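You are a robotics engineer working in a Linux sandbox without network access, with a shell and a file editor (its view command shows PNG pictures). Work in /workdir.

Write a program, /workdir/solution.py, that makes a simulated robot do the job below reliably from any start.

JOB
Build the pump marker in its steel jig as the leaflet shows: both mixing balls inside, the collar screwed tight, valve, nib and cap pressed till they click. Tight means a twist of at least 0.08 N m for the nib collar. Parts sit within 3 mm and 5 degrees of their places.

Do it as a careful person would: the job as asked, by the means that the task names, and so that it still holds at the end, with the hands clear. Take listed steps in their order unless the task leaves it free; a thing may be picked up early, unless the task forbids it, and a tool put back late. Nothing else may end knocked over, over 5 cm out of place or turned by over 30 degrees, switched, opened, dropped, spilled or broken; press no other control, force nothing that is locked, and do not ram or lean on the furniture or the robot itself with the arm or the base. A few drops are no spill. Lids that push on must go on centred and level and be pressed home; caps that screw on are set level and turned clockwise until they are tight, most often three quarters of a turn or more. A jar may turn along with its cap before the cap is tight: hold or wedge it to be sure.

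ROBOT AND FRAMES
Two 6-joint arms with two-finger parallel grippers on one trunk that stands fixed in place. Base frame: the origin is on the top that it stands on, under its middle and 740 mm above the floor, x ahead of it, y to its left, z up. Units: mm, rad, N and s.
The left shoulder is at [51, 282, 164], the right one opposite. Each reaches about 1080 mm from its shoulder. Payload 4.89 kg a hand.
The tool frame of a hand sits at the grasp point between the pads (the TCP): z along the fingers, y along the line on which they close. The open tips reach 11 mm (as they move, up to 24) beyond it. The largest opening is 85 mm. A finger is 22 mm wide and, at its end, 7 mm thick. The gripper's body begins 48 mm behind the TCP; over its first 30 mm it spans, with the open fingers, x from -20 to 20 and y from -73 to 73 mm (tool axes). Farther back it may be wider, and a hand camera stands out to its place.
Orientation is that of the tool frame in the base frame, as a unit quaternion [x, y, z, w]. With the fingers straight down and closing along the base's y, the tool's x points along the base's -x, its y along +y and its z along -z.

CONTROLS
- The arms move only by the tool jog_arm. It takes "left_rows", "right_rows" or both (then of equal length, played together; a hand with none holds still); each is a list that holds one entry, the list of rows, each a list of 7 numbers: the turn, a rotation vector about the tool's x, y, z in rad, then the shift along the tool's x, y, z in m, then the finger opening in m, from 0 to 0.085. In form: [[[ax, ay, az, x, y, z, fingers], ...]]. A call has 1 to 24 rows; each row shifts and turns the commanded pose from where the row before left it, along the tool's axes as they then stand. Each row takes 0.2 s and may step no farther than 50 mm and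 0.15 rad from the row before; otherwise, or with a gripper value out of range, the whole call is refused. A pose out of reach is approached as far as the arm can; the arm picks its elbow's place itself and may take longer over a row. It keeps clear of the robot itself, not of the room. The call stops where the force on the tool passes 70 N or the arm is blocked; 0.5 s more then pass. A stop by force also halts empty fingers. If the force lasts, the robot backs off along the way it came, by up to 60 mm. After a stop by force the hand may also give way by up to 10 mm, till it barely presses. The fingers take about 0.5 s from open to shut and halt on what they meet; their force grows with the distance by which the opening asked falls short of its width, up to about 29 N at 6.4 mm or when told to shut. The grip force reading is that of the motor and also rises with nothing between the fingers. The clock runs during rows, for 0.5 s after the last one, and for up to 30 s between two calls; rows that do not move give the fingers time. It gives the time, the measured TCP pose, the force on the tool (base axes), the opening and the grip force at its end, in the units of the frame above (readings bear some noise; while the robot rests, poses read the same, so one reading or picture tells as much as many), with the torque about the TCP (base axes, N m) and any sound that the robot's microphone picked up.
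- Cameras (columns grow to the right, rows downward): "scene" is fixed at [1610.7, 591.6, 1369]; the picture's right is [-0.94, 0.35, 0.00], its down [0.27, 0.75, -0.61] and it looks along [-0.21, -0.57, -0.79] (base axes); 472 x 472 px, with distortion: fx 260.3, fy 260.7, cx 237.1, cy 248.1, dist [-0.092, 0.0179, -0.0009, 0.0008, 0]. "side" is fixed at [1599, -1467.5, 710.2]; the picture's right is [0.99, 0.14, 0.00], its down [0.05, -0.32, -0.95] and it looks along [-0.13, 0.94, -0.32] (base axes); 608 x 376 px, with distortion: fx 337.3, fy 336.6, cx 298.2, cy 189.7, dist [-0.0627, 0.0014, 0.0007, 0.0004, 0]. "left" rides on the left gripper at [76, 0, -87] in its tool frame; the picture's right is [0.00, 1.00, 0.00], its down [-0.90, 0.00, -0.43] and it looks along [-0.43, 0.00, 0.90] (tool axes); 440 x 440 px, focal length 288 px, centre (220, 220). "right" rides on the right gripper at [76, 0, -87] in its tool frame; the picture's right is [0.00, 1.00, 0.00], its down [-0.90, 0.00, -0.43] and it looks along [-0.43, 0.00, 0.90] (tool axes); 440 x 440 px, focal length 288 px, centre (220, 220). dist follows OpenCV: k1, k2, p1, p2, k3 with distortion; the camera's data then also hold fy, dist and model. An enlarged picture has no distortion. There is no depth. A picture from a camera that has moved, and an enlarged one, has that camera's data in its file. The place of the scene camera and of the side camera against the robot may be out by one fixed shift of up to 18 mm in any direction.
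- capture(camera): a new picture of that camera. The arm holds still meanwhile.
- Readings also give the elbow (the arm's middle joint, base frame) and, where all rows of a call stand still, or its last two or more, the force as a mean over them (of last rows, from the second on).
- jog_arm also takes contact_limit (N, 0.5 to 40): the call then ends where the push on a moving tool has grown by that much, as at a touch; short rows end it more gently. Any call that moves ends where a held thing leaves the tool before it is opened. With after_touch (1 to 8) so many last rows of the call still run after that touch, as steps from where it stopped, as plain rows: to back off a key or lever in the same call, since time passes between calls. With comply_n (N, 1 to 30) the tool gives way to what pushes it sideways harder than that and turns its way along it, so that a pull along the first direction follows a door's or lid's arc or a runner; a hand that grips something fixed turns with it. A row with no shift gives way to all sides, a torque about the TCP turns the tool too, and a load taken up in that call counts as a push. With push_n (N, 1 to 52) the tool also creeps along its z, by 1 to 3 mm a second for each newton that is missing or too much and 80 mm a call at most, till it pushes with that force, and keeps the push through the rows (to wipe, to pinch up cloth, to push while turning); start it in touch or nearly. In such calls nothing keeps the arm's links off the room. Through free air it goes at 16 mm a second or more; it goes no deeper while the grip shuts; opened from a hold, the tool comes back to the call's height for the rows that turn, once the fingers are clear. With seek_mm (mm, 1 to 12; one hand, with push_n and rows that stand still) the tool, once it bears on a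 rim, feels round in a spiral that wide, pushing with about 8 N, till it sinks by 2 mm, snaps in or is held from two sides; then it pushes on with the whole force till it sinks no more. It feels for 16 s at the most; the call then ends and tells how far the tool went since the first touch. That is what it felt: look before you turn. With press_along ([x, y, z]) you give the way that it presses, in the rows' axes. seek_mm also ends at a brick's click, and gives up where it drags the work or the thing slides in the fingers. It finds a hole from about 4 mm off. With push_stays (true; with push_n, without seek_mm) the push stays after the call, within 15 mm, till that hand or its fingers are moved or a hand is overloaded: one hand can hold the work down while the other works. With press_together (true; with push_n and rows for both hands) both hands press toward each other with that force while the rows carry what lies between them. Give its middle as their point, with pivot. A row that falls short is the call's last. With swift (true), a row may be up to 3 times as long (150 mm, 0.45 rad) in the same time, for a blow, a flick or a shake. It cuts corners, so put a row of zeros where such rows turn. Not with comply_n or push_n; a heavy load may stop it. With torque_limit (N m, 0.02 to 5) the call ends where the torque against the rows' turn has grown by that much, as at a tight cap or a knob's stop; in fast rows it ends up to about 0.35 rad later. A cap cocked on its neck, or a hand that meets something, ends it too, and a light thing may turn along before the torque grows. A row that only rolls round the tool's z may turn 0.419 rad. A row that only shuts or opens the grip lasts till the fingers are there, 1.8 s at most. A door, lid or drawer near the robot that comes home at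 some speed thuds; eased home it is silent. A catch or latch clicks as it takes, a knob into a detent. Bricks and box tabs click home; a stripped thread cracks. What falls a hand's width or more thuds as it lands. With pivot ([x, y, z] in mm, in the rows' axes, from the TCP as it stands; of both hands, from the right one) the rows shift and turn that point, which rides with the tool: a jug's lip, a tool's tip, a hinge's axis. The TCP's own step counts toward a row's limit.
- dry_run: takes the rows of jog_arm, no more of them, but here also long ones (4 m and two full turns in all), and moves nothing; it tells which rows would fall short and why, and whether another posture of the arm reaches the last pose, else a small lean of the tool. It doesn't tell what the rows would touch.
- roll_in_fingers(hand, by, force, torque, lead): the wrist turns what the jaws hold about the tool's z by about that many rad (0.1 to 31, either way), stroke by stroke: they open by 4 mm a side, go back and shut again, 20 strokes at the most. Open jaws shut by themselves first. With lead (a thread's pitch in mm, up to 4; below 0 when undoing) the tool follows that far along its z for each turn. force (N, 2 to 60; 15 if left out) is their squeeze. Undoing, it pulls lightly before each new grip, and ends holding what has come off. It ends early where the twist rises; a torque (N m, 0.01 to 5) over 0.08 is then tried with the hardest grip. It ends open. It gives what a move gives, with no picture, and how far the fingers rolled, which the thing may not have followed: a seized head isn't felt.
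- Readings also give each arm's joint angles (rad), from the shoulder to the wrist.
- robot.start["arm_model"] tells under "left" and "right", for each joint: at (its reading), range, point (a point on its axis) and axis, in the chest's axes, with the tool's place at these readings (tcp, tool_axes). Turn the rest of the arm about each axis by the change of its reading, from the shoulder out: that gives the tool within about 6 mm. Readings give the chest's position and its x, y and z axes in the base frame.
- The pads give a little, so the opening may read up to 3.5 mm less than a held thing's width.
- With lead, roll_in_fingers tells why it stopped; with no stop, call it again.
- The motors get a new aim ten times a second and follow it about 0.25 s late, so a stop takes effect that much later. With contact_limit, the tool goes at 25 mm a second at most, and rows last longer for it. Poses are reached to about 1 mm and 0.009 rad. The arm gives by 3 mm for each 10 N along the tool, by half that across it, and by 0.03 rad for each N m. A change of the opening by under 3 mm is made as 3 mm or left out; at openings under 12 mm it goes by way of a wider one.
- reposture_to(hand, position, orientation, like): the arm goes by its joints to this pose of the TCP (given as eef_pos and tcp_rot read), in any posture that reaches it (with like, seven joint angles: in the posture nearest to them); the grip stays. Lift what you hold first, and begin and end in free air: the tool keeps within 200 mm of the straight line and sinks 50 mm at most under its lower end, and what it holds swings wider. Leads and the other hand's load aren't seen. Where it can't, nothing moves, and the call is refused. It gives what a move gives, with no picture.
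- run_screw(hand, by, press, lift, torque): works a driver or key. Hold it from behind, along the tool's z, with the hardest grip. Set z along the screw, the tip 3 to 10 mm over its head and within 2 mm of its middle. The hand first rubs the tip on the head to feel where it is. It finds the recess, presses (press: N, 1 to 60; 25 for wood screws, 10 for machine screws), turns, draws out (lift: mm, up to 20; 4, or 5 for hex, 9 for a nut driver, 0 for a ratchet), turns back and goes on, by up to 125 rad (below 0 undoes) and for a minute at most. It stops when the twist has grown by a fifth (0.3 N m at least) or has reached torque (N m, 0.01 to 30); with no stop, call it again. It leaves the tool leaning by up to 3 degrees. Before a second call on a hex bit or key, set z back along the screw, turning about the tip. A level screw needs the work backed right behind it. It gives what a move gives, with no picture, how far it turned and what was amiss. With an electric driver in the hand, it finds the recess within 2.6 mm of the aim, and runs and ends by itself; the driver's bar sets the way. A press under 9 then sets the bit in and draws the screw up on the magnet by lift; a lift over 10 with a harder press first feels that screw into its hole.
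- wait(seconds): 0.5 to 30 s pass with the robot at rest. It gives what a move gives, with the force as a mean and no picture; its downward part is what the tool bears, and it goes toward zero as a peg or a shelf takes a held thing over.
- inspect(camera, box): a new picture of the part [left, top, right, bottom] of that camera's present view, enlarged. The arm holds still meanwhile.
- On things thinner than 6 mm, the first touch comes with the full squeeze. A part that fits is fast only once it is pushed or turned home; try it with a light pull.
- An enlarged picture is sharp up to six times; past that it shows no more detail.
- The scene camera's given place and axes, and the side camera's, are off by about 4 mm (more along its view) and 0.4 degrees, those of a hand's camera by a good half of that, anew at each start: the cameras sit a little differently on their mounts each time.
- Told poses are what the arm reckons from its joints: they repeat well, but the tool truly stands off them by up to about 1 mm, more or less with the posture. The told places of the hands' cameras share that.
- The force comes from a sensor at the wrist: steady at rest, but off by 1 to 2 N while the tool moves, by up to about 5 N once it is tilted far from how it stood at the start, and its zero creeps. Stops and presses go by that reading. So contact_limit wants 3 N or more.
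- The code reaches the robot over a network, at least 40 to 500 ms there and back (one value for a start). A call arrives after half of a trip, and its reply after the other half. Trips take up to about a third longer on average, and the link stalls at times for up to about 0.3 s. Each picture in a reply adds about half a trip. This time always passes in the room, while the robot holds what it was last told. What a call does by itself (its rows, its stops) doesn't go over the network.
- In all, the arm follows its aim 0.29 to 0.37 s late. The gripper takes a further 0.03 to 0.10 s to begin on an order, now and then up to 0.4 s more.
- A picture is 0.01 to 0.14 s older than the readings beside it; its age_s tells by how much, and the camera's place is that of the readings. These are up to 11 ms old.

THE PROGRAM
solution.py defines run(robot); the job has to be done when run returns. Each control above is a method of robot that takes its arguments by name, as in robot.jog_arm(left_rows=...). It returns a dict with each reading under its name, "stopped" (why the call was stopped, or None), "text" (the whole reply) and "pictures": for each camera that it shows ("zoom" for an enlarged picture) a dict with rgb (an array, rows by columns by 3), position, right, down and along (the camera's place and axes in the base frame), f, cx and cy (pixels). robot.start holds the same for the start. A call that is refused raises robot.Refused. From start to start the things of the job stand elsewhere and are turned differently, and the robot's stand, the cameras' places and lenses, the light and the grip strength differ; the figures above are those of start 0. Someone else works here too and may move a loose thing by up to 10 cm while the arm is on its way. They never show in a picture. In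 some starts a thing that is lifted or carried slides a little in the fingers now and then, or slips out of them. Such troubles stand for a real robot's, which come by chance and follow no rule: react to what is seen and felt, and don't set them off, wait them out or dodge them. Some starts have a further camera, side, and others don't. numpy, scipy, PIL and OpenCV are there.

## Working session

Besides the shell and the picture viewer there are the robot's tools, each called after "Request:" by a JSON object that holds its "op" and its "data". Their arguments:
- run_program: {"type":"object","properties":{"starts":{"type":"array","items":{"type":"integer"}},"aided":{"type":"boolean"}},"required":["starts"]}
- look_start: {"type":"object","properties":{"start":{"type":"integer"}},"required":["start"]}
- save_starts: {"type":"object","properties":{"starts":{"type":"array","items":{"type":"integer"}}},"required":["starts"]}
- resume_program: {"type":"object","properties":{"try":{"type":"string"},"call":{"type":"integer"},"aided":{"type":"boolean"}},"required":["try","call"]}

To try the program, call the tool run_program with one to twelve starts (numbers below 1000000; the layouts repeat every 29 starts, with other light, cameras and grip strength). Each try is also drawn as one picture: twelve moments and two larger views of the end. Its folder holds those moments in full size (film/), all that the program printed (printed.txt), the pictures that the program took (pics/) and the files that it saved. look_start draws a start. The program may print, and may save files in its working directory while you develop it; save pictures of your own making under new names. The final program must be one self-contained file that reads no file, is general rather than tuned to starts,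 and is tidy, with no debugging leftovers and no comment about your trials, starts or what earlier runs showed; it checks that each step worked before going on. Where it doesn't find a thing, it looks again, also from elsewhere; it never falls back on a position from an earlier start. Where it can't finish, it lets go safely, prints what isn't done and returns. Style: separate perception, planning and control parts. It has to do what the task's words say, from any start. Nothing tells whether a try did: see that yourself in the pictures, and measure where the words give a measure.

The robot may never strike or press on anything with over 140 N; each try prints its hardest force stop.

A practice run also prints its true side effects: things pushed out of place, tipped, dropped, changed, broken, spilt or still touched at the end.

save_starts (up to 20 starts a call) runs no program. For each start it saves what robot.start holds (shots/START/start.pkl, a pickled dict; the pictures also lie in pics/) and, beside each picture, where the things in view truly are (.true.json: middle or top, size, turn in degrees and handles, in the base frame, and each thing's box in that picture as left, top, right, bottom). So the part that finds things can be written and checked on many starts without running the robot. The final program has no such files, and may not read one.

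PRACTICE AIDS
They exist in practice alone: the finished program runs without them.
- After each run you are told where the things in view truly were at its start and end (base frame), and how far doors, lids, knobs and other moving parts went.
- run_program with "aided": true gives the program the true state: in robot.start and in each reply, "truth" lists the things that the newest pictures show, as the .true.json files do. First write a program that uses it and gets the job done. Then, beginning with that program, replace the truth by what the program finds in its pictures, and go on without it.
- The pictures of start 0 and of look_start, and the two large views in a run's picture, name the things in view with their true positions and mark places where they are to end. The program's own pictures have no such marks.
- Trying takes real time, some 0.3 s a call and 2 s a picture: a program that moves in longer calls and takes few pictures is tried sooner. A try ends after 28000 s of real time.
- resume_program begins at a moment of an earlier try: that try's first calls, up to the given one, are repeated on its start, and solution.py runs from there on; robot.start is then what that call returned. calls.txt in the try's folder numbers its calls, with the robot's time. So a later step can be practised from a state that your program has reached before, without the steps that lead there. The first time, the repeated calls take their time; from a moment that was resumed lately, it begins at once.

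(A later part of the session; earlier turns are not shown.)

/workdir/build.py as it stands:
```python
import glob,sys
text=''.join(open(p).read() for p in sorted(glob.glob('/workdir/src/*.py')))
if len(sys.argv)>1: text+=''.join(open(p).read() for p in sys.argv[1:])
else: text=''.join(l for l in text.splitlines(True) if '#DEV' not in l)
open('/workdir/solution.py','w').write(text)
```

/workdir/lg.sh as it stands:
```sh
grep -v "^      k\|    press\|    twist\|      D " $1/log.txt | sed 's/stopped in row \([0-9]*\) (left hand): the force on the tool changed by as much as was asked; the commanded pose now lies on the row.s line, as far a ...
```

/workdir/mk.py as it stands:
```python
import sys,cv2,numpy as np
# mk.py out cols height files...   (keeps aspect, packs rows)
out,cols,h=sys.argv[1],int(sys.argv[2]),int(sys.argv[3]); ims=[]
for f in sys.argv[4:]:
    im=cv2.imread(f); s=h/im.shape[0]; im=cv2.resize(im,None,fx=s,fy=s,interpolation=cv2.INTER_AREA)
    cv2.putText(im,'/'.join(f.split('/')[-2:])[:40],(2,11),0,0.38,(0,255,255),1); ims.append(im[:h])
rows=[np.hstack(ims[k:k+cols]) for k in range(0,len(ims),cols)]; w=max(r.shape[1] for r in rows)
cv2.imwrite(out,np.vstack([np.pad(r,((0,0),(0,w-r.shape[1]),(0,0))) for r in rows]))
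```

View /workdir/runs/062_start309/film.png

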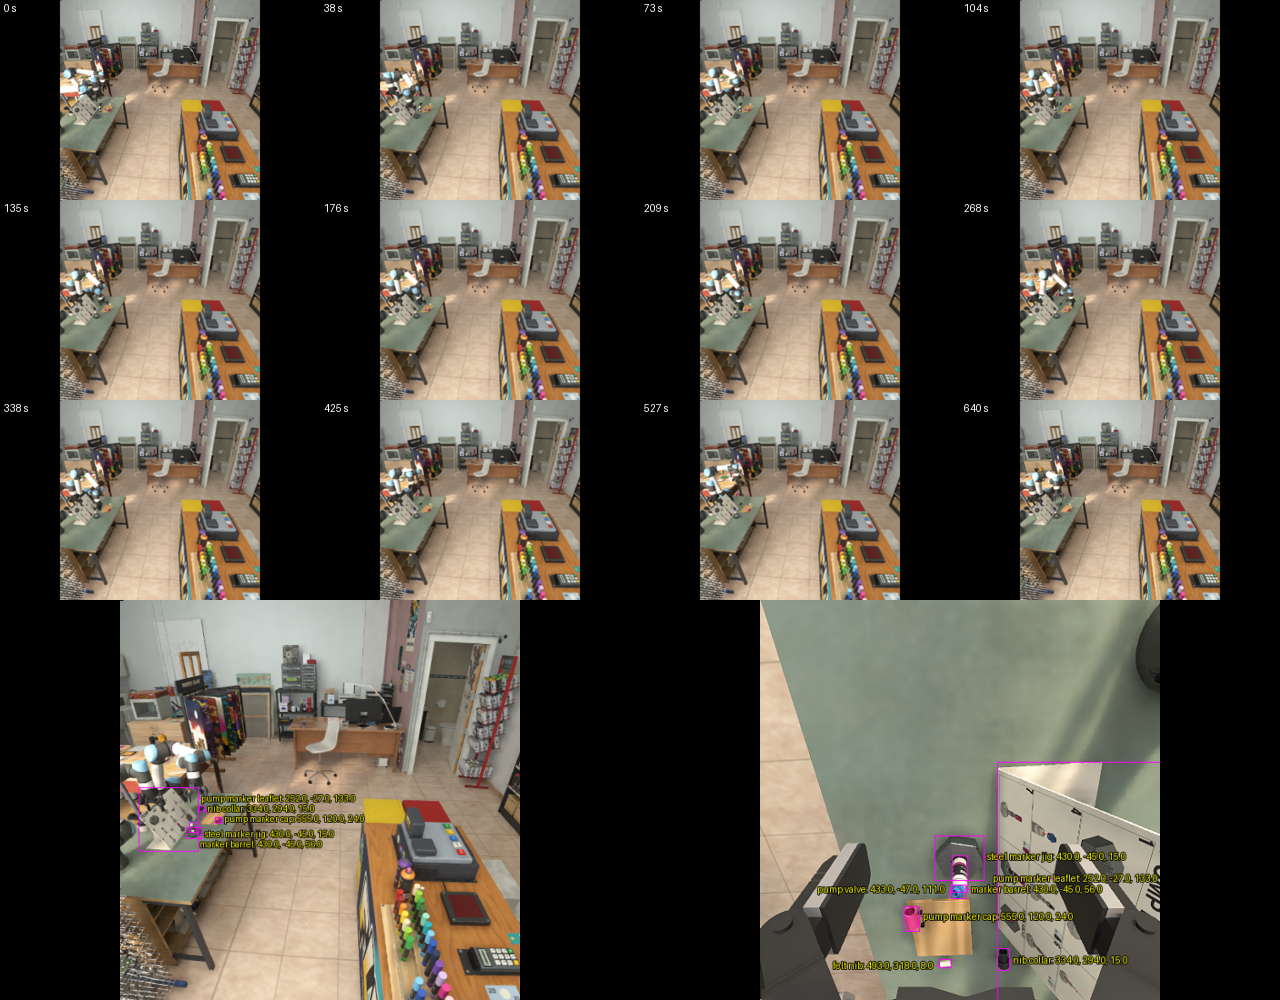

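```bash
cd /workdir/runs/062_start309/pics && python3 ../../../mk.py /workdir/v/a.png 6 260 138_zoom.png 142_zoom.png 146_zoom.png 148_zoom.png 149_zoom.png 152_zoom.png 153_zoom.png 160_zoom.png 163_zoom.png 165_zoom.png 167_zoom.png 171_zoom.png 173_zoom.png 175_zoom.png 179_zoom.png 181_zoom.png 182_zoom.png 184_zoom.png; sed -n 125,150p ../calls.txt | tr '\n' ';'
```

```text
125 283.4 s inspect;126 285.7 s jog_arm;127 287.6 s jog_arm;128 289.5 s jog_arm;129 291.4 s jog_arm;130 293.4 s jog_arm;131 296.2 s jog_arm;132 296.6 s inspect;133 302.1 s jog_arm;134 302.5 s inspect;135 307.6 s jog_arm;136 308.0 s inspect;137 312.3 s jog_arm;138 312.7 s inspect;139 320.3 s jog_arm;140 324.5 s jog_arm;141 324.9 s inspect;142 329.0 s jog_arm;143 329.4 s inspect;144 331.9 s jog_arm;145 332.3 s inspect;146 334.4 s jog_arm;147 337.6 s jog_arm;148 338.0 s inspect;149 343.4 s jog_arm;150 343.7 s inspect;
```

View /workdir/v/a.png

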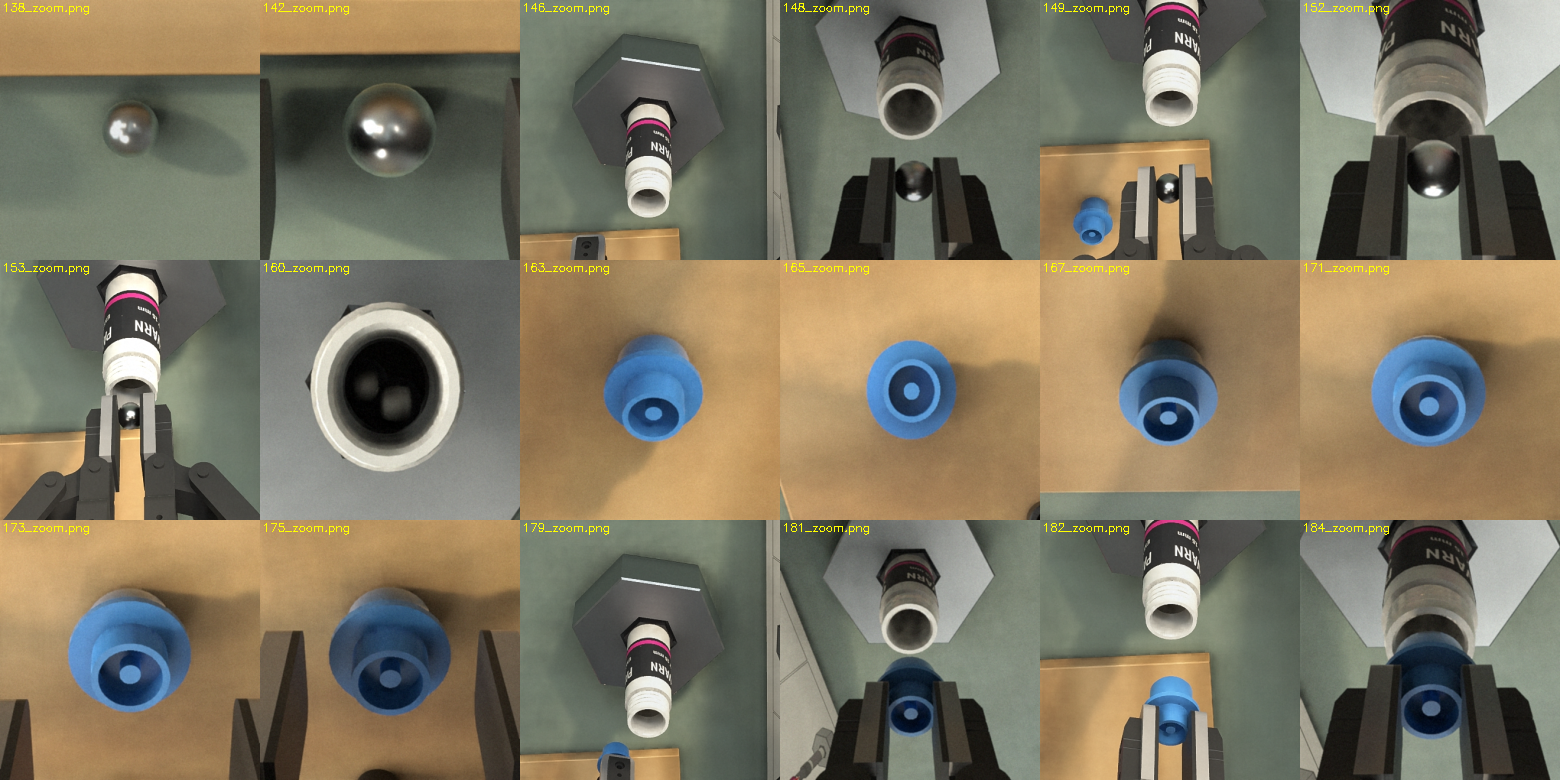

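```bash
cd /workdir/runs/062_start309/pics && ls *_zoom.png | awk -F_ '$1>=184' | head -18 | xargs python3 ../../../mk.py /workdir/v/a.png 6 260
```

```text
(no output)
```

View /workdir/v/a.png

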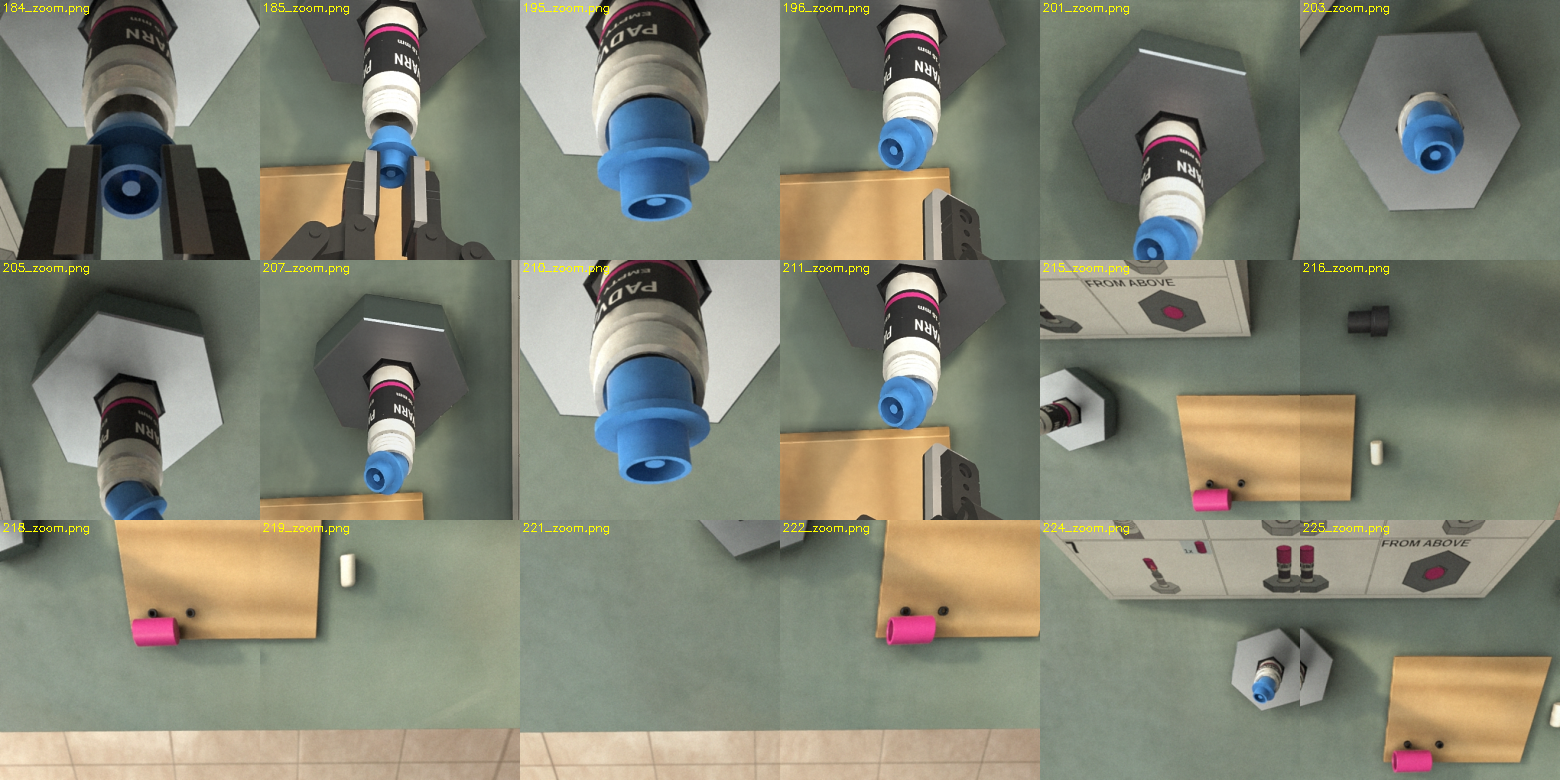

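```bash
cd /workdir && python3 build.py devhooks.py
```

```text
(no output)
```

Request:
{"op": "run_program", "data": {"starts": [309,311], "aided": true}}

```text
start 309: the program ran to its end; ended at 907 s after 395 calls; force stops 0; side effects: none; picture: runs/063_start309/film.png
truly, at the start (base frame, mm): steel marker jig middle [430.0, -45.0, 15.0], turned 76.0 degrees; marker barrel middle [427.0, 89.0, 58.0], turned -138.0 degrees; mixing ball middle [577.0, 233.0, 6.0], turned -9.0 degrees; mixing ball middle [523.0, 125.0, 14.0], turned -170.0 degrees; pump valve middle [490.0, 130.0, 19.0], turned 92.0 degrees; nib collar middle [334.0, 294.0, 15.0], turned -6.0 degrees; felt nib middle [493.0, 318.0, 8.0], turned -84.0 degrees; pump marker cap middle [555.0, 120.0, 24.0], turned -178.0 degrees; marker parts board middle [490.0, 185.0, 8.0], turned 90.0 degrees; pump marker leaflet middle [252.0, -27.0, 133.0], turned 90.0 degrees
truly, at the end (base frame, mm): steel marker jig middle [430.0, -45.0, 15.0], turned 76.0 degrees; marker barrel middle [430.0, -45.0, 56.0], turned -164.0 degrees; pump valve middle [430.0, -45.0, 104.0], turned -129.0 degrees; nib collar middle [430.0, -45.0, 114.0], turned -26.0 degrees; felt nib middle [430.0, -45.0, 137.0], turned -67.0 degrees; pump marker cap middle [430.0, -45.0, 135.0], turned -1.0 degrees; pump marker leaflet middle [252.0, -27.0, 133.0], turned 90.0 degrees; marker parts board middle [490.0, 185.0, 8.0], turned 90.0 degrees
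The marker is built.

start 311: the program ran to its end; ended at 695 s after 322 calls; force stops 0; side effects: none; picture: runs/063_start311/film.png
truly, at the start (base frame, mm): steel marker jig middle [534.0, -42.0, 15.0], turned 165.0 degrees; marker barrel middle [562.0, 63.0, 58.0], turned -104.0 degrees; mixing ball middle [621.0, 178.0, 6.0], turned 156.0 degrees; mixing ball middle [451.0, 226.0, 6.0], turned 52.0 degrees; pump valve middle [542.0, 121.0, 19.0], turned 67.0 degrees; nib collar middle [547.0, 209.0, 23.0], turned -132.0 degrees; felt nib middle [459.0, 75.0, 14.0], turned -180.0 degrees; pump marker cap middle [496.0, 229.0, 24.0], turned 5.0 degrees; marker parts board middle [540.0, 135.0, 8.0], turned 90.0 degrees; pump marker leaflet middle [305.0, -11.0, 133.0], turned 88.0 degrees; address label middle [357.0, 445.0, -155.0], turned 90.0 degrees
truly, at the end (base frame, mm): steel marker jig middle [534.0, -42.0, 15.0], turned 165.0 degrees; marker barrel middle [534.0, -42.0, 56.0], turned -135.0 degrees; mixing ball middle [538.0, -46.0, 16.0], turned 39.0 degrees; mixing ball middle [531.0, -39.0, 22.0], turned -116.0 degrees; pump valve middle [534.0, -42.0, 104.0], turned -38.0 degrees; nib collar middle [534.0, -42.0, 114.0], turned 55.0 degrees; felt nib middle [534.0, -42.0, 137.0], turned 73.0 degrees; pump marker cap middle [534.0, -42.0, 135.0], turned 75.0 degrees; pump marker leaflet middle [305.0, -11.0, 133.0], turned 88.0 degrees; marker parts board middle [540.0, 135.0, 8.0], turned 90.0 degrees
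The marker is built.
```

```bash
cd /workdir && bash lg.sh runs/063_start309 230 | sed -n '/STEP valve/,/STEP collar/p'; echo; bash lg.sh runs/063_start311 230 | sed -n '/STEP nib/,/STEP cap/p'; echo; for f in runs/0{52,60,61,63}*/log.txt; do sed -n '/STEP valve/,/STEP collar/p' $f | grep -E "^   (down|pushed)|^  top" | cut -c1-75 | tr '\n' ' '; echo; done
```

```text
STEP valve pressed in 292.0 273
 close valve 3 [489.58, 129.9, 19.22] -> [489.4, 129.87, 19.06] [-0.0, -0.0, 1.0] 0.64 0.34
  take valve [489.36, 129.83, 48.0] [0.0, 0.0, -1.0] [-0.97, 0.26, -0.0] 14.9 32.9 False
   track [0.23, -0.08, 0.0] 0.67 0.64
   track [-0.11, 0.16, 0.0] 0.62 0.64
   track [-0.03, -0.26, 0.0] 0.59 0.64
  lift [[489.0, 130.0, 88.0], [458.0, 35.0, 88.0]]
  watch [0.02, -0.1, -0.07] 0.11 0.46
     fit valve [0.2, 0.22, 0.48] [-0.02, 0.33, 0.0] off [0.16, 0.17, -0.04] [-0.05, 0.04, -0.06] -0.0 [0.6, 0.47, 0.46, 0.37, 0.46, 0.58] 89 463
      others [(142, [1.0, -0.0, 13.0], 1), (141, [1.0, 0.0, 13.0], 1), (141, [1.0, 0.0, 13.0], 0), (140, [1.0, -0.0, 13.0], 1)]
     fit valve [-0.82, 0.27, -0.92] [-0.33, 6.32, -0.03] off [0.14, 0.18, -0.01] [-0.08, -0.03, 0.02] -0.0 [0.36, 0.24, 0.47, 0.37, 0.45, 0.59] 17 466
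   line [0.47, -0.33] 144.25 [-0.45, -0.44] [([431.0, -45.0, 156.0], 1, 'est', [430.4, -45.4, 155.4])]
     fit valve [-0.02, 0.04, -0.06] [-0.06, -0.21, 0.0] off [-0.36, -0.3, 0.28] [-0.01, 0.06, -0.12] -0.0 [0.64, 0.44, 0.53, 0.37, 0.44, 0.58] 93 458
      others [(144, [0.0, 0.0, 12.0], 2), (144, [0.0, 0.0, 12.0], 1), (143, [1.0, 0.0, 12.0], 0), (143, [0.0, -0.0, 12.0], 1)]
     fit valve [-0.03, 0.22, 0.88] [-0.07, -0.62, 0.02] off [-0.36, -0.38, 0.09] [-0.03, 0.05, -0.16] 0.0 [0.27, 0.24, 0.54, 0.36, 0.44, 0.58] 1 458
   line [0.09, -0.34] 110.63 [0.1, -0.16] [([431.0, -45.0, 122.0], 0, 'est', [429.8, -45.7, 121.8])]
    ! touch [] [430.01, -46.28, 142.18] [0.0, -0.7, 0.2] 14.8
   down True [0.29, -0.44, 102.34] [0.0, -0.7, 0.2] [([431.0, -45.0, 113.0], 0, 'est', [430.0, -45.8, 113.5])]
   pushed 102.14 [-0.2, -0.6, 0.2]
     fit valve [-0.49, 0.94, 0.74] [-0.53, 0.13, 0.0] off [0.2, 0.07, -0.04] [0.14, 0.08, -0.06] 0.0 [0.11, 0.08, 0.6, 0.43, 0.53, 0.6] -84 551
      others [(72, [-0.0, 0.0, -9.0], 4), (52, [-1.0, 1.0, -8.0], 7), (18, [-1.0, 2.0, -0.0], 19), (9, [-1.0, 1.0, 1.0], 21)]
     fit valve [0.24, -0.13, -0.95] [-0.04, 0.29, -0.01] off [0.17, 0.08, -0.01] [0.13, 0.08, -0.09] 0.0 [0.3, 0.16, 0.61, 0.44, 0.53, 0.59] -11 554
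     fit valve [-0.07, -0.11, -0.27] [-0.72, -0.86, 0.15] off [0.16, 0.08, 0.0] [0.13, 0.11, -0.11] -0.0 [0.3, 0.09, 0.61, 0.44, 0.53, 0.6] -33 554
TROUBLE the valve does not sit straight on the stack [('jig', [430.0, -45.0, 15.0], 0), ('barrel', [430.0, -45.0, 56.0], 0), ('ball', [429.0, -40.0, 22.0], 136), ('ball', [432.0, -50.0, 16.0], 57), ('valve', [479.0, -163.0, 12.0],
  refit [-0.2, 0.17, 0.0] 0.42
  watch [0.03, -2.28, 0.53] 0.26 0.45
     fit valve [-1.3, 1.71, -1.44] [-0.46, -0.0, -0.0] off [0.29, -0.01, -0.08] [-0.03, 0.04, -0.16] 0.0 [0.19, 0.05, 0.59, 0.41, 0.53, 0.61] -69 519
      others [(70, [-0.0, 0.0, -8.0], 6), (70, [0.0, -0.0, -10.0], 2), (29, [-1.0, 2.0, 1.0], 22), (20, [-1.0, 2.0, 1.0], 26)]
     fit valve [0.23, -0.2, -1.0] [-0.15, -0.03, 0.01] off [0.25, -0.0, -0.06] [-0.05, 0.02, -0.16] 0.0 [0.27, 0.19, 0.59, 0.41, 0.52, 0.61] -11 532
     fit valve [-0.78, 0.32, -0.67] [-0.85, -0.1, -0.12] off [0.26, -0.0, -0.07] [-0.03, 0.04, -0.16] 0.0 [0.19, 0.09, 0.6, 0.41, 0.55, 0.61] -59 540
 survey 9 [('board', [489.0, 185.0, 0.0], 0.89), ('leaflet', [348.0, -26.0, 0.0], 0.85), ('jig', [430.0, -45.0, 15.0], 0.0), ('barrel', [430.0, -45.0, 56.0], 0.54), ('cap', [555.0, 120.0, 24.0], 0.55), ('valve', [479.0, -163.0, 12
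 close valve 3 [479.05, -162.98, 11.55] -> [478.61, -163.65, 11.45] [-0.93, 0.22, 0.28] 0.57 0.34
  take valve [458.22, -158.77, 32.16] [0.23, -0.06, -0.97] [-0.94, 0.23, -0.24] 14.9 32.9 False
   track [-0.21, 0.3, 0.0] 0.62 0.57
   track [0.05, 0.07, 0.0] 0.69 0.57
   track [-0.22, -0.08, 0.0] 0.7 0.57
  lift [[458.0, -159.0, 92.0]]
  watch [-0.16, -0.45, -2.59] 0.22 0.46
     fit valve [-0.32, 0.15, 1.11] [-0.33, 0.01, -0.57] off [-0.04, 0.39, -0.84] [-0.12, -0.12, -0.55] -0.0 [0.46, 0.65, 0.42, 0.44, 0.44, 0.55] 81 289
      others [(122, [-14.0, 0.0, 9.0], 0), (121, [-14.0, 0.0, 9.0], 1), (119, [-14.0, 0.0, 9.0], 1), (118, [-14.0, 0.0, 9.0], 1)]
     fit valve [-0.66, -0.02, 0.12] [-0.0, 1.17, 0.0] off [-0.29, 0.58, 0.42] [-0.27, -0.26, -0.32] 0.0 [0.29, 0.11, 0.55, 0.47, 0.23, 0.59] -2 255
   line [-0.16, -0.41] 144.22 [-0.04, -0.04] [([430.0, -45.0, 156.0], 1, 'est', [429.8, -45.1, 155.4])]
     fit valve [0.39, 0.38, -0.1] [-0.32, 0.08, -0.52] off [-0.4, 0.14, -0.6] [-0.07, 0.01, -0.53] -0.0 [0.54, 0.63, 0.53, 0.39, 0.4, 0.58] 86 337
      others [(106, [-14.0, 0.0, 8.0], 1), (105, [-14.0, 0.0, 8.0], 1), (104, [-14.0, -0.0, 8.0], 1), (101, [-14.0, 0.0, 8.0], 1)]
     fit valve [-0.96, 0.4, 1.09] [-0.3, 0.56, -0.51] off [-0.39, 0.14, -0.55] [-0.07, 0.01, -0.52] -0.0 [0.54, 0.63, 0.53, 0.39, 0.4, 0.58] 86 335
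     fit valve [0.39, 0.14, -0.61] [0.02, -2.13, 0.02] off [-0.41, 0.21, -0.18] [-0.21, -0.04, -0.41] 0.0 [0.37, 0.19, 0.63, 0.38, 0.37, 0.62] 16 362
   line [-0.07, -0.5] 110.98 [0.05, -0.03] [([430.0, -45.0, 123.0], 1, 'est', [429.5, -45.1, 122.2])]
    ! touch [] [443.19, -41.08, 137.99] [5.0, 0.0, -1.6] 14.8
   down True [-0.35, -0.47, 101.15] [5.0, 0.0, -1.6] [([430.0, -45.0, 113.0], 1, 'est', [429.2, -45.0, 112.4])]
   pushed 101.61 [4.9, 0.0, -1.7]
     fit valve [0.09, 0.29, 2.17] [-0.94, 0.46, -0.0] off [0.05, -0.1, 0.3] [-0.04, -0.05, -0.75] -0.0 [0.67, 0.47, 0.54, 0.3, 0.51, 0.62] 180 466
      others [(271, [0.0, 0.0, 3.0], 2), (266, [-0.0, 0.0, 3.0], 3), (266, [-0.0, 0.0, 3.0], 3), (266, [-0.0, 0.0, 3.0], 3)]
     fit valve [0.25, -0.27, -0.39] [-0.03, -0.75, -0.05] off [0.05, -0.07, 0.37] [0.0, -0.15, -0.61] -0.0 [0.28, 0.14, 0.53, 0.3, 0.5, 0.63] -19 453
  top valve [-0.08, 0.2, 103.67] [0.18, 1.03] 0.57 [([430.0, -44.0, 115.0], 1, 'est', [429.6, -44.3, 114.9])]
    ! touch [] [429.6, -44.76, 148.11] [0.6, -0.4, 0.7] 0.0
    ! None ['heard: snap'] [430.6, -44.96, 138.51] [-1.6, -0.2, 20.9] 0.0
  pressed 92.35 92.8 heard: snap 23.5
STEP collar screwed tight 518.7 507

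STEP nib pressed in 504.2 551
 close nib 3 [459.7, 74.77, 14.6] -> [459.54, 75.1, 14.07] [0.88, -0.0, 0.48] 0.67 0.22
  take nib [477.74, 75.07, 35.19] [-0.72, 0.0, -0.69] [-0.69, 0.0, 0.72] 16 34 False
   track [0.84, 0.41, 0.0] 0.85 0.67
   track [-0.23, -0.13, 0.0] 0.87 0.67
   track [0.04, -0.23, 0.0] 0.82 0.67
  lift [[478.0, 75.0, 95.0]]
  watch [-0.23, -0.17, -0.64] 0.1 0.52
     fit nib [-0.39, -0.15, 0.96] [-0.87, 0.89, 0.33] off [-0.18, -0.35, -0.07] [0.01, -0.08, 0.03] -0.0 [0.57, 0.71, 0.58, 0.32, 0.54, 0.48, 0.0, 0.0, 0.57, 0.5] 59 460
      others [(83, [-3.0, 0.0, 12.0], 0), (81, [-3.0, 0.0, 12.0], 0), (81, [-3.0, -0.0, 12.0], 0), (78, [-3.0, 0.0, 12.0], 1)]
     fit nib [1.51, -0.12, -1.68] [-0.65, -1.45, -0.01] off [-0.13, -0.37, -0.05] [0.05, -0.1, 0.02] -0.0 [0.33, 0.22, 0.59, 0.32, 0.53, 0.46, 0.0, 0.0, 0.55, 0.51] 3 455
   line [-0.21, 0.07] 175.6 [-0.52, -1.18] [([534.0, -42.0, 192.0], 3, 'est', [533.7, -42.1, 191.6])]
     fit nib [0.41, 0.01, -0.79] [-0.95, -0.61, 0.3] off [0.11, 0.42, 0.68] [0.08, 0.19, 0.08] -0.0 [0.65, 0.75, 0.7, 0.43, 0.52, 0.64, 0.0, 0.0, 0.57, 0.43] 66 335
      others [(77, [-3.0, -0.0, 12.0], 0), (73, [-4.0, 0.0, 12.0], 2), (72, [-3.0, -0.0, 12.0], 0), (71, [-4.0, 0.0, 12.0], 2)]
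     fit nib [0.28, -0.05, -0.42] [-0.68, 0.08, 0.01] off [0.12, 0.37, 0.62] [0.1, 0.17, 0.12] -0.0 [0.37, 0.38, 0.7, 0.4, 0.57, 0.66, 0.0, 0.0, 0.56, 0.45] 21 336
   line [-0.29, -0.1] 143.2 [0.14, 0.73] [([534.0, -42.0, 159.0], 2, 'est', [533.9, -41.4, 159.2])]
    lag 2.09 0.0 [0.4, 0.1, 3.3]
   down False [0.19, 0.03, 122.11] [0.4, 0.1, 3.3] [([534.0, -42.0, 138.0], 2, 'est', [534.4, -41.4, 138.1])]
     fit nib [-0.16, -0.24, 0.22] [0.14, -0.24, -0.0] off [0.07, -0.28, 0.44] [-0.18, 0.24, 0.08] -0.0 [0.9, 0.8, 0.63, 0.48, 0.71, 0.55, 0.0, 0.0, 0.59, 0.47] 62 471
      others [(66, [-0.0, -0.0, -0.0], 1), (66, [-0.0, -0.0, -0.0], 1), (65, [-0.0, -0.0, -0.0], 1), (65, [-1.0, -0.0, -0.0], 4)]
     fit nib [0.01, 0.14, -1.65] [-1.22, 0.67, -0.03] off [0.06, -0.28, 0.44] [-0.19, 0.24, 0.08] -0.0 [0.37, 0.42, 0.61, 0.47, 0.72, 0.55, 0.0, 0.0, 0.59, 0.47] 18 470
  top nib [0.01, 0.08, 122.33] [-0.07, -0.27] 0.85 [([534.0, -42.0, 138.0], 0, 'est', [534.2, -41.7, 138.3])]
    ! touch [] [534.71, -42.09, 177.47] [0.8, 0.2, 1.1] 0.0
    ! None ['heard: snap'] [535.01, -42.29, 175.87] [0.0, 0.3, 16.6] 0.0
  pressed 120.11 120.8 heard: snap 19.1
STEP cap pressed on 588.7 639

   down True [0.57, 0.02, 102.36] [0.1, -0.3, 0.4] [([482.0, -121.0, 113.0]    pushed 102.16 [0.2, -0.8, 0.7]   top valve [-0.08, -0.1, 104.05] [0.07, -0.36] 0.63 [([483.0, -121.0, 115. 
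   down True [0.05, -0.27, 101.88] [-0.3, 0.3, -0.1] [([445.0, 64.0, 113.0]    pushed 101.78 [-0.2, 0.2, 1.1]   top valve [-0.05, -0.25, 101.59] [-0.42, -0.08] 0.56 [([446.0, 65.0, 113. 
   down True [0.34, 0.59, 101.94] [-1.0, -0.1, -0.6] [([397.0, -116.0, 113.    pushed 102.65 [-0.5, 0.4, -0.9]   top valve [-0.32, 0.11, 101.2] [-0.09, 0.1] 0.61 [([397.0, -116.0, 113.0] 
   down True [-0.16, 0.57, 100.94] [-0.3, 0.7, 0.2] [([477.0, 4.0, 112.0],     pushed 100.94 [-0.4, 0.3, 0.5]   top valve [0.07, -0.34, 101.04] [-0.42, -0.1] 0.56 [([477.0, 4.0, 112.0], 
   down True [-0.03, 0.18, 102.09] [0.1, 0.8, 0.5] [([424.0, -56.0, 113.0],    pushed 101.35 [-0.3, 0.6, 0.7]   top valve [-0.18, 0.1, 101.28] [-0.13, -0.28] 0.54 [([423.0, -56.0, 112.0 
   down True [0.31, -0.05, 101.82] [-0.5, 0.0, 1.3] [([523.0, -70.0, 113.0]    pushed 101.52 [0.2, 0.0, 1.0]   top valve [0.04, 0.11, 101.17] [0.42, 0.49] 0.57 [([522.0, -71.0, 112.0], 
   down True [0.44, -0.28, 101.65] [0.5, -0.1, -0.9] [([489.0, -89.0, 113.0    pushed 101.29 [0.5, -1.0, -0.1]   top valve [0.07, -0.03, 101.13] [0.05, -0.03] 0.59 [([489.0, -88.0, 112.0 
   down True [0.17, 0.3, 100.84] [-0.5, 0.2, -0.3] [([507.0, -55.0, 112.0],    pushed 101.34 [-0.3, -0.1, -0.4]   top valve [-0.09, -0.15, 101.09] [-0.17, -0.54] 0.57 [([507.0, -55.0, 112 

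   down True [-0.02, -0.32, 101.34] [0.5, -0.1, -0.3] [([476.0, 26.0, 113.0    pushed 101.34 [0.5, 0.0, 0.6]   top valve [0.01, 0.17, 101.22] [-0.31, 0.27] 0.58 [([475.0, 27.0, 112.0], 
   down True [0.7, 0.24, 102.57] [-0.7, 0.6, 1.7] [([443.0, 1.0, 113.0], 1,    pushed 102.57 [-0.4, 1.0, 2.6]   top valve [-0.08, -0.3, 102.16] [-0.76, -0.22] 0.58 [([443.0, 1.0, 113.0] 

   down True [0.03, 0.03, 101.2] [-0.2, -0.2, -0.2] [([522.0, -71.0, 113.0]    pushed 101.2 [-0.5, 0.1, 0.4]   top valve [-0.01, 0.07, 101.3] [-0.25, -0.26] 0.58 [([522.0, -71.0, 113.0 
   down True [0.02, -0.08, 102.02] [0.2, -0.7, -0.8] [([489.0, -88.0, 113.0    pushed 101.52 [0.2, -1.2, 0.5]   top valve [-0.18, -0.14, 101.52] [-0.22, -0.35] 0.6 [([489.0, -88.0, 112. 
   down True [0.06, 0.24, 101.27] [-0.1, 0.5, 0.3] [([477.0, -107.0, 112.0]    pushed 100.07 [-0.1, 0.5, 0.7]   top valve [0.03, 0.28, 100.1] [0.43, -0.46] 0.58 [([477.0, -107.0, 111.0] 
   down True [0.11, -0.26, 102.1] [0.0, 0.0, -0.6] [([384.0, -82.0, 113.0],    pushed 101.7 [0.1, 0.1, 0.1]   top valve [0.14, -0.04, 101.35] [-0.04, -0.11] 0.59 [([384.0, -82.0, 112. 
   down True [0.08, 0.27, 101.01] [-0.1, -0.1, 0.1] [([522.0, -70.0, 113.0]    pushed 100.71 [0.2, -0.1, 0.2]   top valve [-0.04, 0.09, 101.22] [0.01, 0.21] 0.57 [([522.0, -71.0, 112.0] 
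   down True [0.61, 0.28, 101.35] [-0.1, 0.7, 0.5] [([477.0, -107.0, 112.0]    pushed 100.03 [-0.1, 0.9, 0.4]   top valve [0.06, 0.29, 100.06] [0.1, -0.61] 0.58 [([477.0, -107.0, 111.0] 
   down True [0.79, 0.42, 100.61] [-0.1, -0.6, -0.2] [([484.0, -121.0, 112.    pushed 99.51 [0.2, -0.6, 0.5]   top valve [-0.06, 0.09, 99.65] [0.77, 1.33] 0.6 [([484.0, -121.0, 111.0], 
   down True [-0.11, 0.03, 100.5] [-0.2, 0.1, -0.7] [([446.0, 65.0, 112.0],    pushed 100.3 [-0.1, 0.8, -0.5]   top valve [-0.1, -0.21, 99.64] [-0.49, -0.26] 0.63 [([446.0, 65.0, 111.0] 
   down True [0.08, 0.15, 102.17] [-1.2, -0.9, -0.6] [([398.0, -116.0, 113.    pushed 101.78 [-1.1, -1.2, -0.2]   top valve [-0.28, 0.19, 101.7] [0.01, 0.28] 0.62 [([397.0, -116.0, 113.0] 
   down True [-0.28, -0.08, 102.13] [0.5, 0.4, 0.4] [([477.0, 4.0, 113.0],     pushed 101.83 [0.5, 0.9, 0.8]   top valve [-0.39, 0.07, 101.93] [-0.55, -0.65] 0.63 [([477.0, 4.0, 113.0] 
   down True [-0.39, -0.21, 100.86] [-0.1, 0.1, 1.5] [([423.0, -56.0, 112.0    pushed 100.9 [-0.4, -0.2, 1.7]   top valve [-0.05, 0.06, 100.87] [0.26, -0.56] 0.64 [([423.0, -56.0, 112.0 
   down True [-0.01, -0.3, 101.37] [0.6, -0.3, 1.4] [([522.0, -71.0, 113.0]    pushed 100.87 [0.6, 0.1, 0.8]   top valve [0.01, -0.03, 101.18] [-0.02, -0.15] 0.6 [([522.0, -71.0, 112.0 
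   down True [0.36, -0.36, 101.97] [0.1, 0.2, 0.8] [([535.0, -46.0, 113.0],    pushed 101.57 [0.1, 0.5, 1.0]   top valve [-0.01, -0.03, 101.65] [-0.34, -0.1] 0.58 [([535.0, -46.0, 113. 
   down True [0.54, -0.67, 101.85] [1.1, 1.1, 0.8] [([548.0, -69.0, 113.0],    pushed 101.55 [1.1, 0.9, 1.2]   top valve [-0.01, 0.06, 101.48] [-0.43, -0.3] 0.62 [([547.0, -68.0, 113.0 
   down True [0.21, -0.17, 100.97] [0.2, 0.0, 0.5] [([489.0, -88.0, 112.0],    pushed 100.77 [0.0, -0.1, 1.1]   top valve [-0.3, 0.02, 101.1] [-0.11, -0.09] 0.6 [([489.0, -88.0, 112.0], 
   down True [0.27, 0.27, 101.93] [-0.5, 0.7, 1.4] [([423.0, -92.0, 113.0],    pushed 101.55 [-1.0, 0.9, 2.8]   top valve [-0.11, 0.19, 102.14] [1.05, -0.19] 0.59 [([423.0, -92.0, 113.0 
   down True [0.29, -0.44, 102.34] [0.0, -0.7, 0.2] [([431.0, -45.0, 113.0]    pushed 102.14 [-0.2, -0.6, 0.2]    down True [-0.35, -0.47, 101.15] [5.0, 0.0, -1.6] [([430.0, -45.0, 113.0    pushed 101.61 [4.9, 0.0, -1.7]   top valve [-0.08, 0.2, 103.67] [0.18, 1.03] 0.57 [([430.0, -44.0, 115.0], 
   down True [-0.48, -0.55, 101.36] [0.7, 0.4, -1.1] [([534.0, -42.0, 113.0    pushed 101.36 [0.6, 0.4, -0.1]   top valve [-0.28, -0.03, 101.83] [-0.67, 0.08] 0.6 [([534.0, -42.0, 113.0 
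```

```bash
cd /workdir && for f in runs/0{61,63}*/log.txt; do sed -n '/STEP valve/,/STEP collar/p' $f | grep -E "^  take|^    press" | awk '/take/{printf "w%s tilt%s: ",$(NF-2),$8} /press/{printf "%.1f/%.0f ",$2-22.4,$3}'; echo; done; for f in runs/0{36,37,38,47,52,60,61,63}*/log.txt; do grep -H -E "TROUBLE" $f | cut -c6-90 | sed 's/\[(.*//; s/log.txt:TROUBLE//'; done | grep -v slipped
```

```text
w14.9 tilt-1.0]: 101.1/2 100.9/5 99.8/6 99.4/8 98.8/10 98.2/12 97.8/13 97.2/16 94.7/14 93.1/15 
w24.2 tilt-0.51]: 98.5/3 98.4/6 98.0/9 97.6/10 97.3/11 94.7/11 93.2/11 
w14.9 tilt-1.0]: 99.3/2 99.3/4 98.7/7 98.2/9 97.9/10 95.1/9 94.4/9 
w14.9 tilt-1.0]: 98.7/2 98.7/5 97.8/7 97.6/9 96.8/11 95.2/11 93.6/11 
w24.2 tilt-0.97]: w14.9 tilt-0.88]: 101.4/2 101.3/4 99.4/4 99.2/6 98.6/10 98.1/12 97.7/14 97.3/16 96.7/19 93.0/14 
w14.9 tilt-1.0]: 101.0/2 100.9/6 99.0/5 98.5/8 98.5/8 97.8/11 97.3/14 96.7/16 95.5/12 92.6/14 
w18.1 tilt-0.73]: w24.2 tilt-0.52]: 99.4/0 98.9/4 98.5/6 97.8/8 97.2/10 96.8/11 95.0/9 92.5/10 
w14.9 tilt-1.0]: 99.6/-0 99.4/4 99.1/6 98.6/7 97.9/9 97.2/11 96.7/13 94.5/11 93.0/12 
w14.9 tilt-1.0]: 100.9/2 100.9/5 99.4/6 98.9/8 98.3/10 97.9/12 97.4/14 97.0/17 96.4/19 93.1/15 
w14.9 tilt-1.0]: 102.5/3 102.3/6 100.6/5 100.1/8 99.5/9 99.0/12 98.5/14 98.1/17 97.8/18 94.3/14 
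w24.2 tilt-0.97]: 99.7/0 99.5/4 99.1/6 98.5/8 98.0/10 97.5/12 97.0/14 96.5/16 93.4/13 
w24.2 tilt-0.5]: w14.9 tilt-0.97]: 101.7/4 101.3/7 100.9/8 98.9/7 98.8/9 98.3/13 97.8/15 97.4/17 97.0/19 96.4/21 93.1/17 
w14.9 tilt-1.0]: w14.9 tilt-0.97]: 102.2/3 101.7/6 100.8/8 100.6/8 98.7/9 98.2/12 97.9/14 97.4/16 96.9/18 96.6/21 96.2/22 92.4/21 
w14.9 tilt-1.0]: 100.4/2 100.4/5 98.8/6 98.3/9 97.8/11 97.6/12 97.1/15 96.3/18 92.8/13 
036_start1/ the stack is no longer where it was 
037_start13/ the ball is no longer where it was 
037_start15/ the nib is not to be seen in the fingers 
037_start7/ the nib is not to be seen in the fingers 
037_start9/ the collar does not go into its place 
038_start19/ the valve is no longer where it was 
038_start22/ the barrel is no longer where it was 
038_start22/ the collar does not go into its place 
038_start23/ the cap is not to be seen 
038_start23/ the cap is not to be seen 
038_start23/ the cap is not to be seen 
038_start24/ the fingers missed the nib 
038_start24/ the fingers missed the nib 
038_start24/ the fingers missed the nib 
038_start24/ the fingers missed the nib 
038_start24/ the fingers missed the nib 
038_start24/ the fingers missed the nib 
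038_start24/ the fingers missed the nib 
038_start24/ the fingers missed the nib 
038_start24/ the fingers missed the nib 
038_start25/ the valve does not sit straight on the stack 
038_start25/ the valve does not sit straight on the stack 
038_start25/ the valve does not sit straight on the stack 
038_start25/ the valve does not sit straight on the stack 
038_start25/ the valve does not sit straight on the stack 
038_start25/ the valve does not sit straight on the stack 
038_start25/ the valve is not to be seen 
038_start27/ the cap is no longer where it was 
038_start28/ there is no free way for the arm 
038_start28/ the fingers missed the ball 
038_start28/ the arm stopped: stopped in row 1 (left hand): the arm wa
038_start28/ the arm stopped: stopped in row 1 (left hand): the arm wa
038_start28/ the arm stopped: stopped in row 1 (left hand): the arm wa
038_start28/ the arm stopped: stopped in row 1 (left hand): the arm wa
038_start28/ the arm stopped: stopped in row 1 (left hand): the arm wa
038_start28/ the arm stopped: stopped in row 1 (left hand): the arm wa
038_start28/ the arm stopped: stopped in row 1 (left hand): the arm wa
038_start28/ the arm stopped: stopped in row 1 (left hand): the arm wa
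047_start24/ the nib sits badly in the fingers 
052_start150/ the collar does not go into its place 
052_start153/ the barrel does not go into its place 
052_start153/ the barrel does not go into its place 
052_start153/ the barrel does not go into its place 
052_start153/ the nib sits badly in the fingers 
052_start160/ the valve is not to be seen 
052_start160/ the valve is not to be seen 
052_start160/ the valve is not to be seen 
052_start169/ the nib is no longer where it was 
052_start173/ the ball is not to be seen 
052_start173/ the ball is not to be seen 
052_start173/ the ball is not to be seen 
060_start150/ there is no free way for the arm 
060_start150/ the nib is not to be seen 
060_start150/ the nib is not to be seen 
060_start150/ the nib is not to be seen 
060_start160/ the cap is not to be seen 
060_start160/ the cap is not to be seen 
060_start160/ the cap is not to be seen 
061_start175/ the nib is no longer where it was 
061_start183/ the nib is no longer where it was 
063_start309/ the valve does not sit straight on the stack 
```

```bash
cd /workdir/runs/062_start311/pics && ls *_zoom.png | wc -l; ls *_zoom.png | awk -F_ '$1>=255' | head -40 | xargs python3 ../../../mk.py /workdir/v/a.png 8 195
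```

```text
173
```

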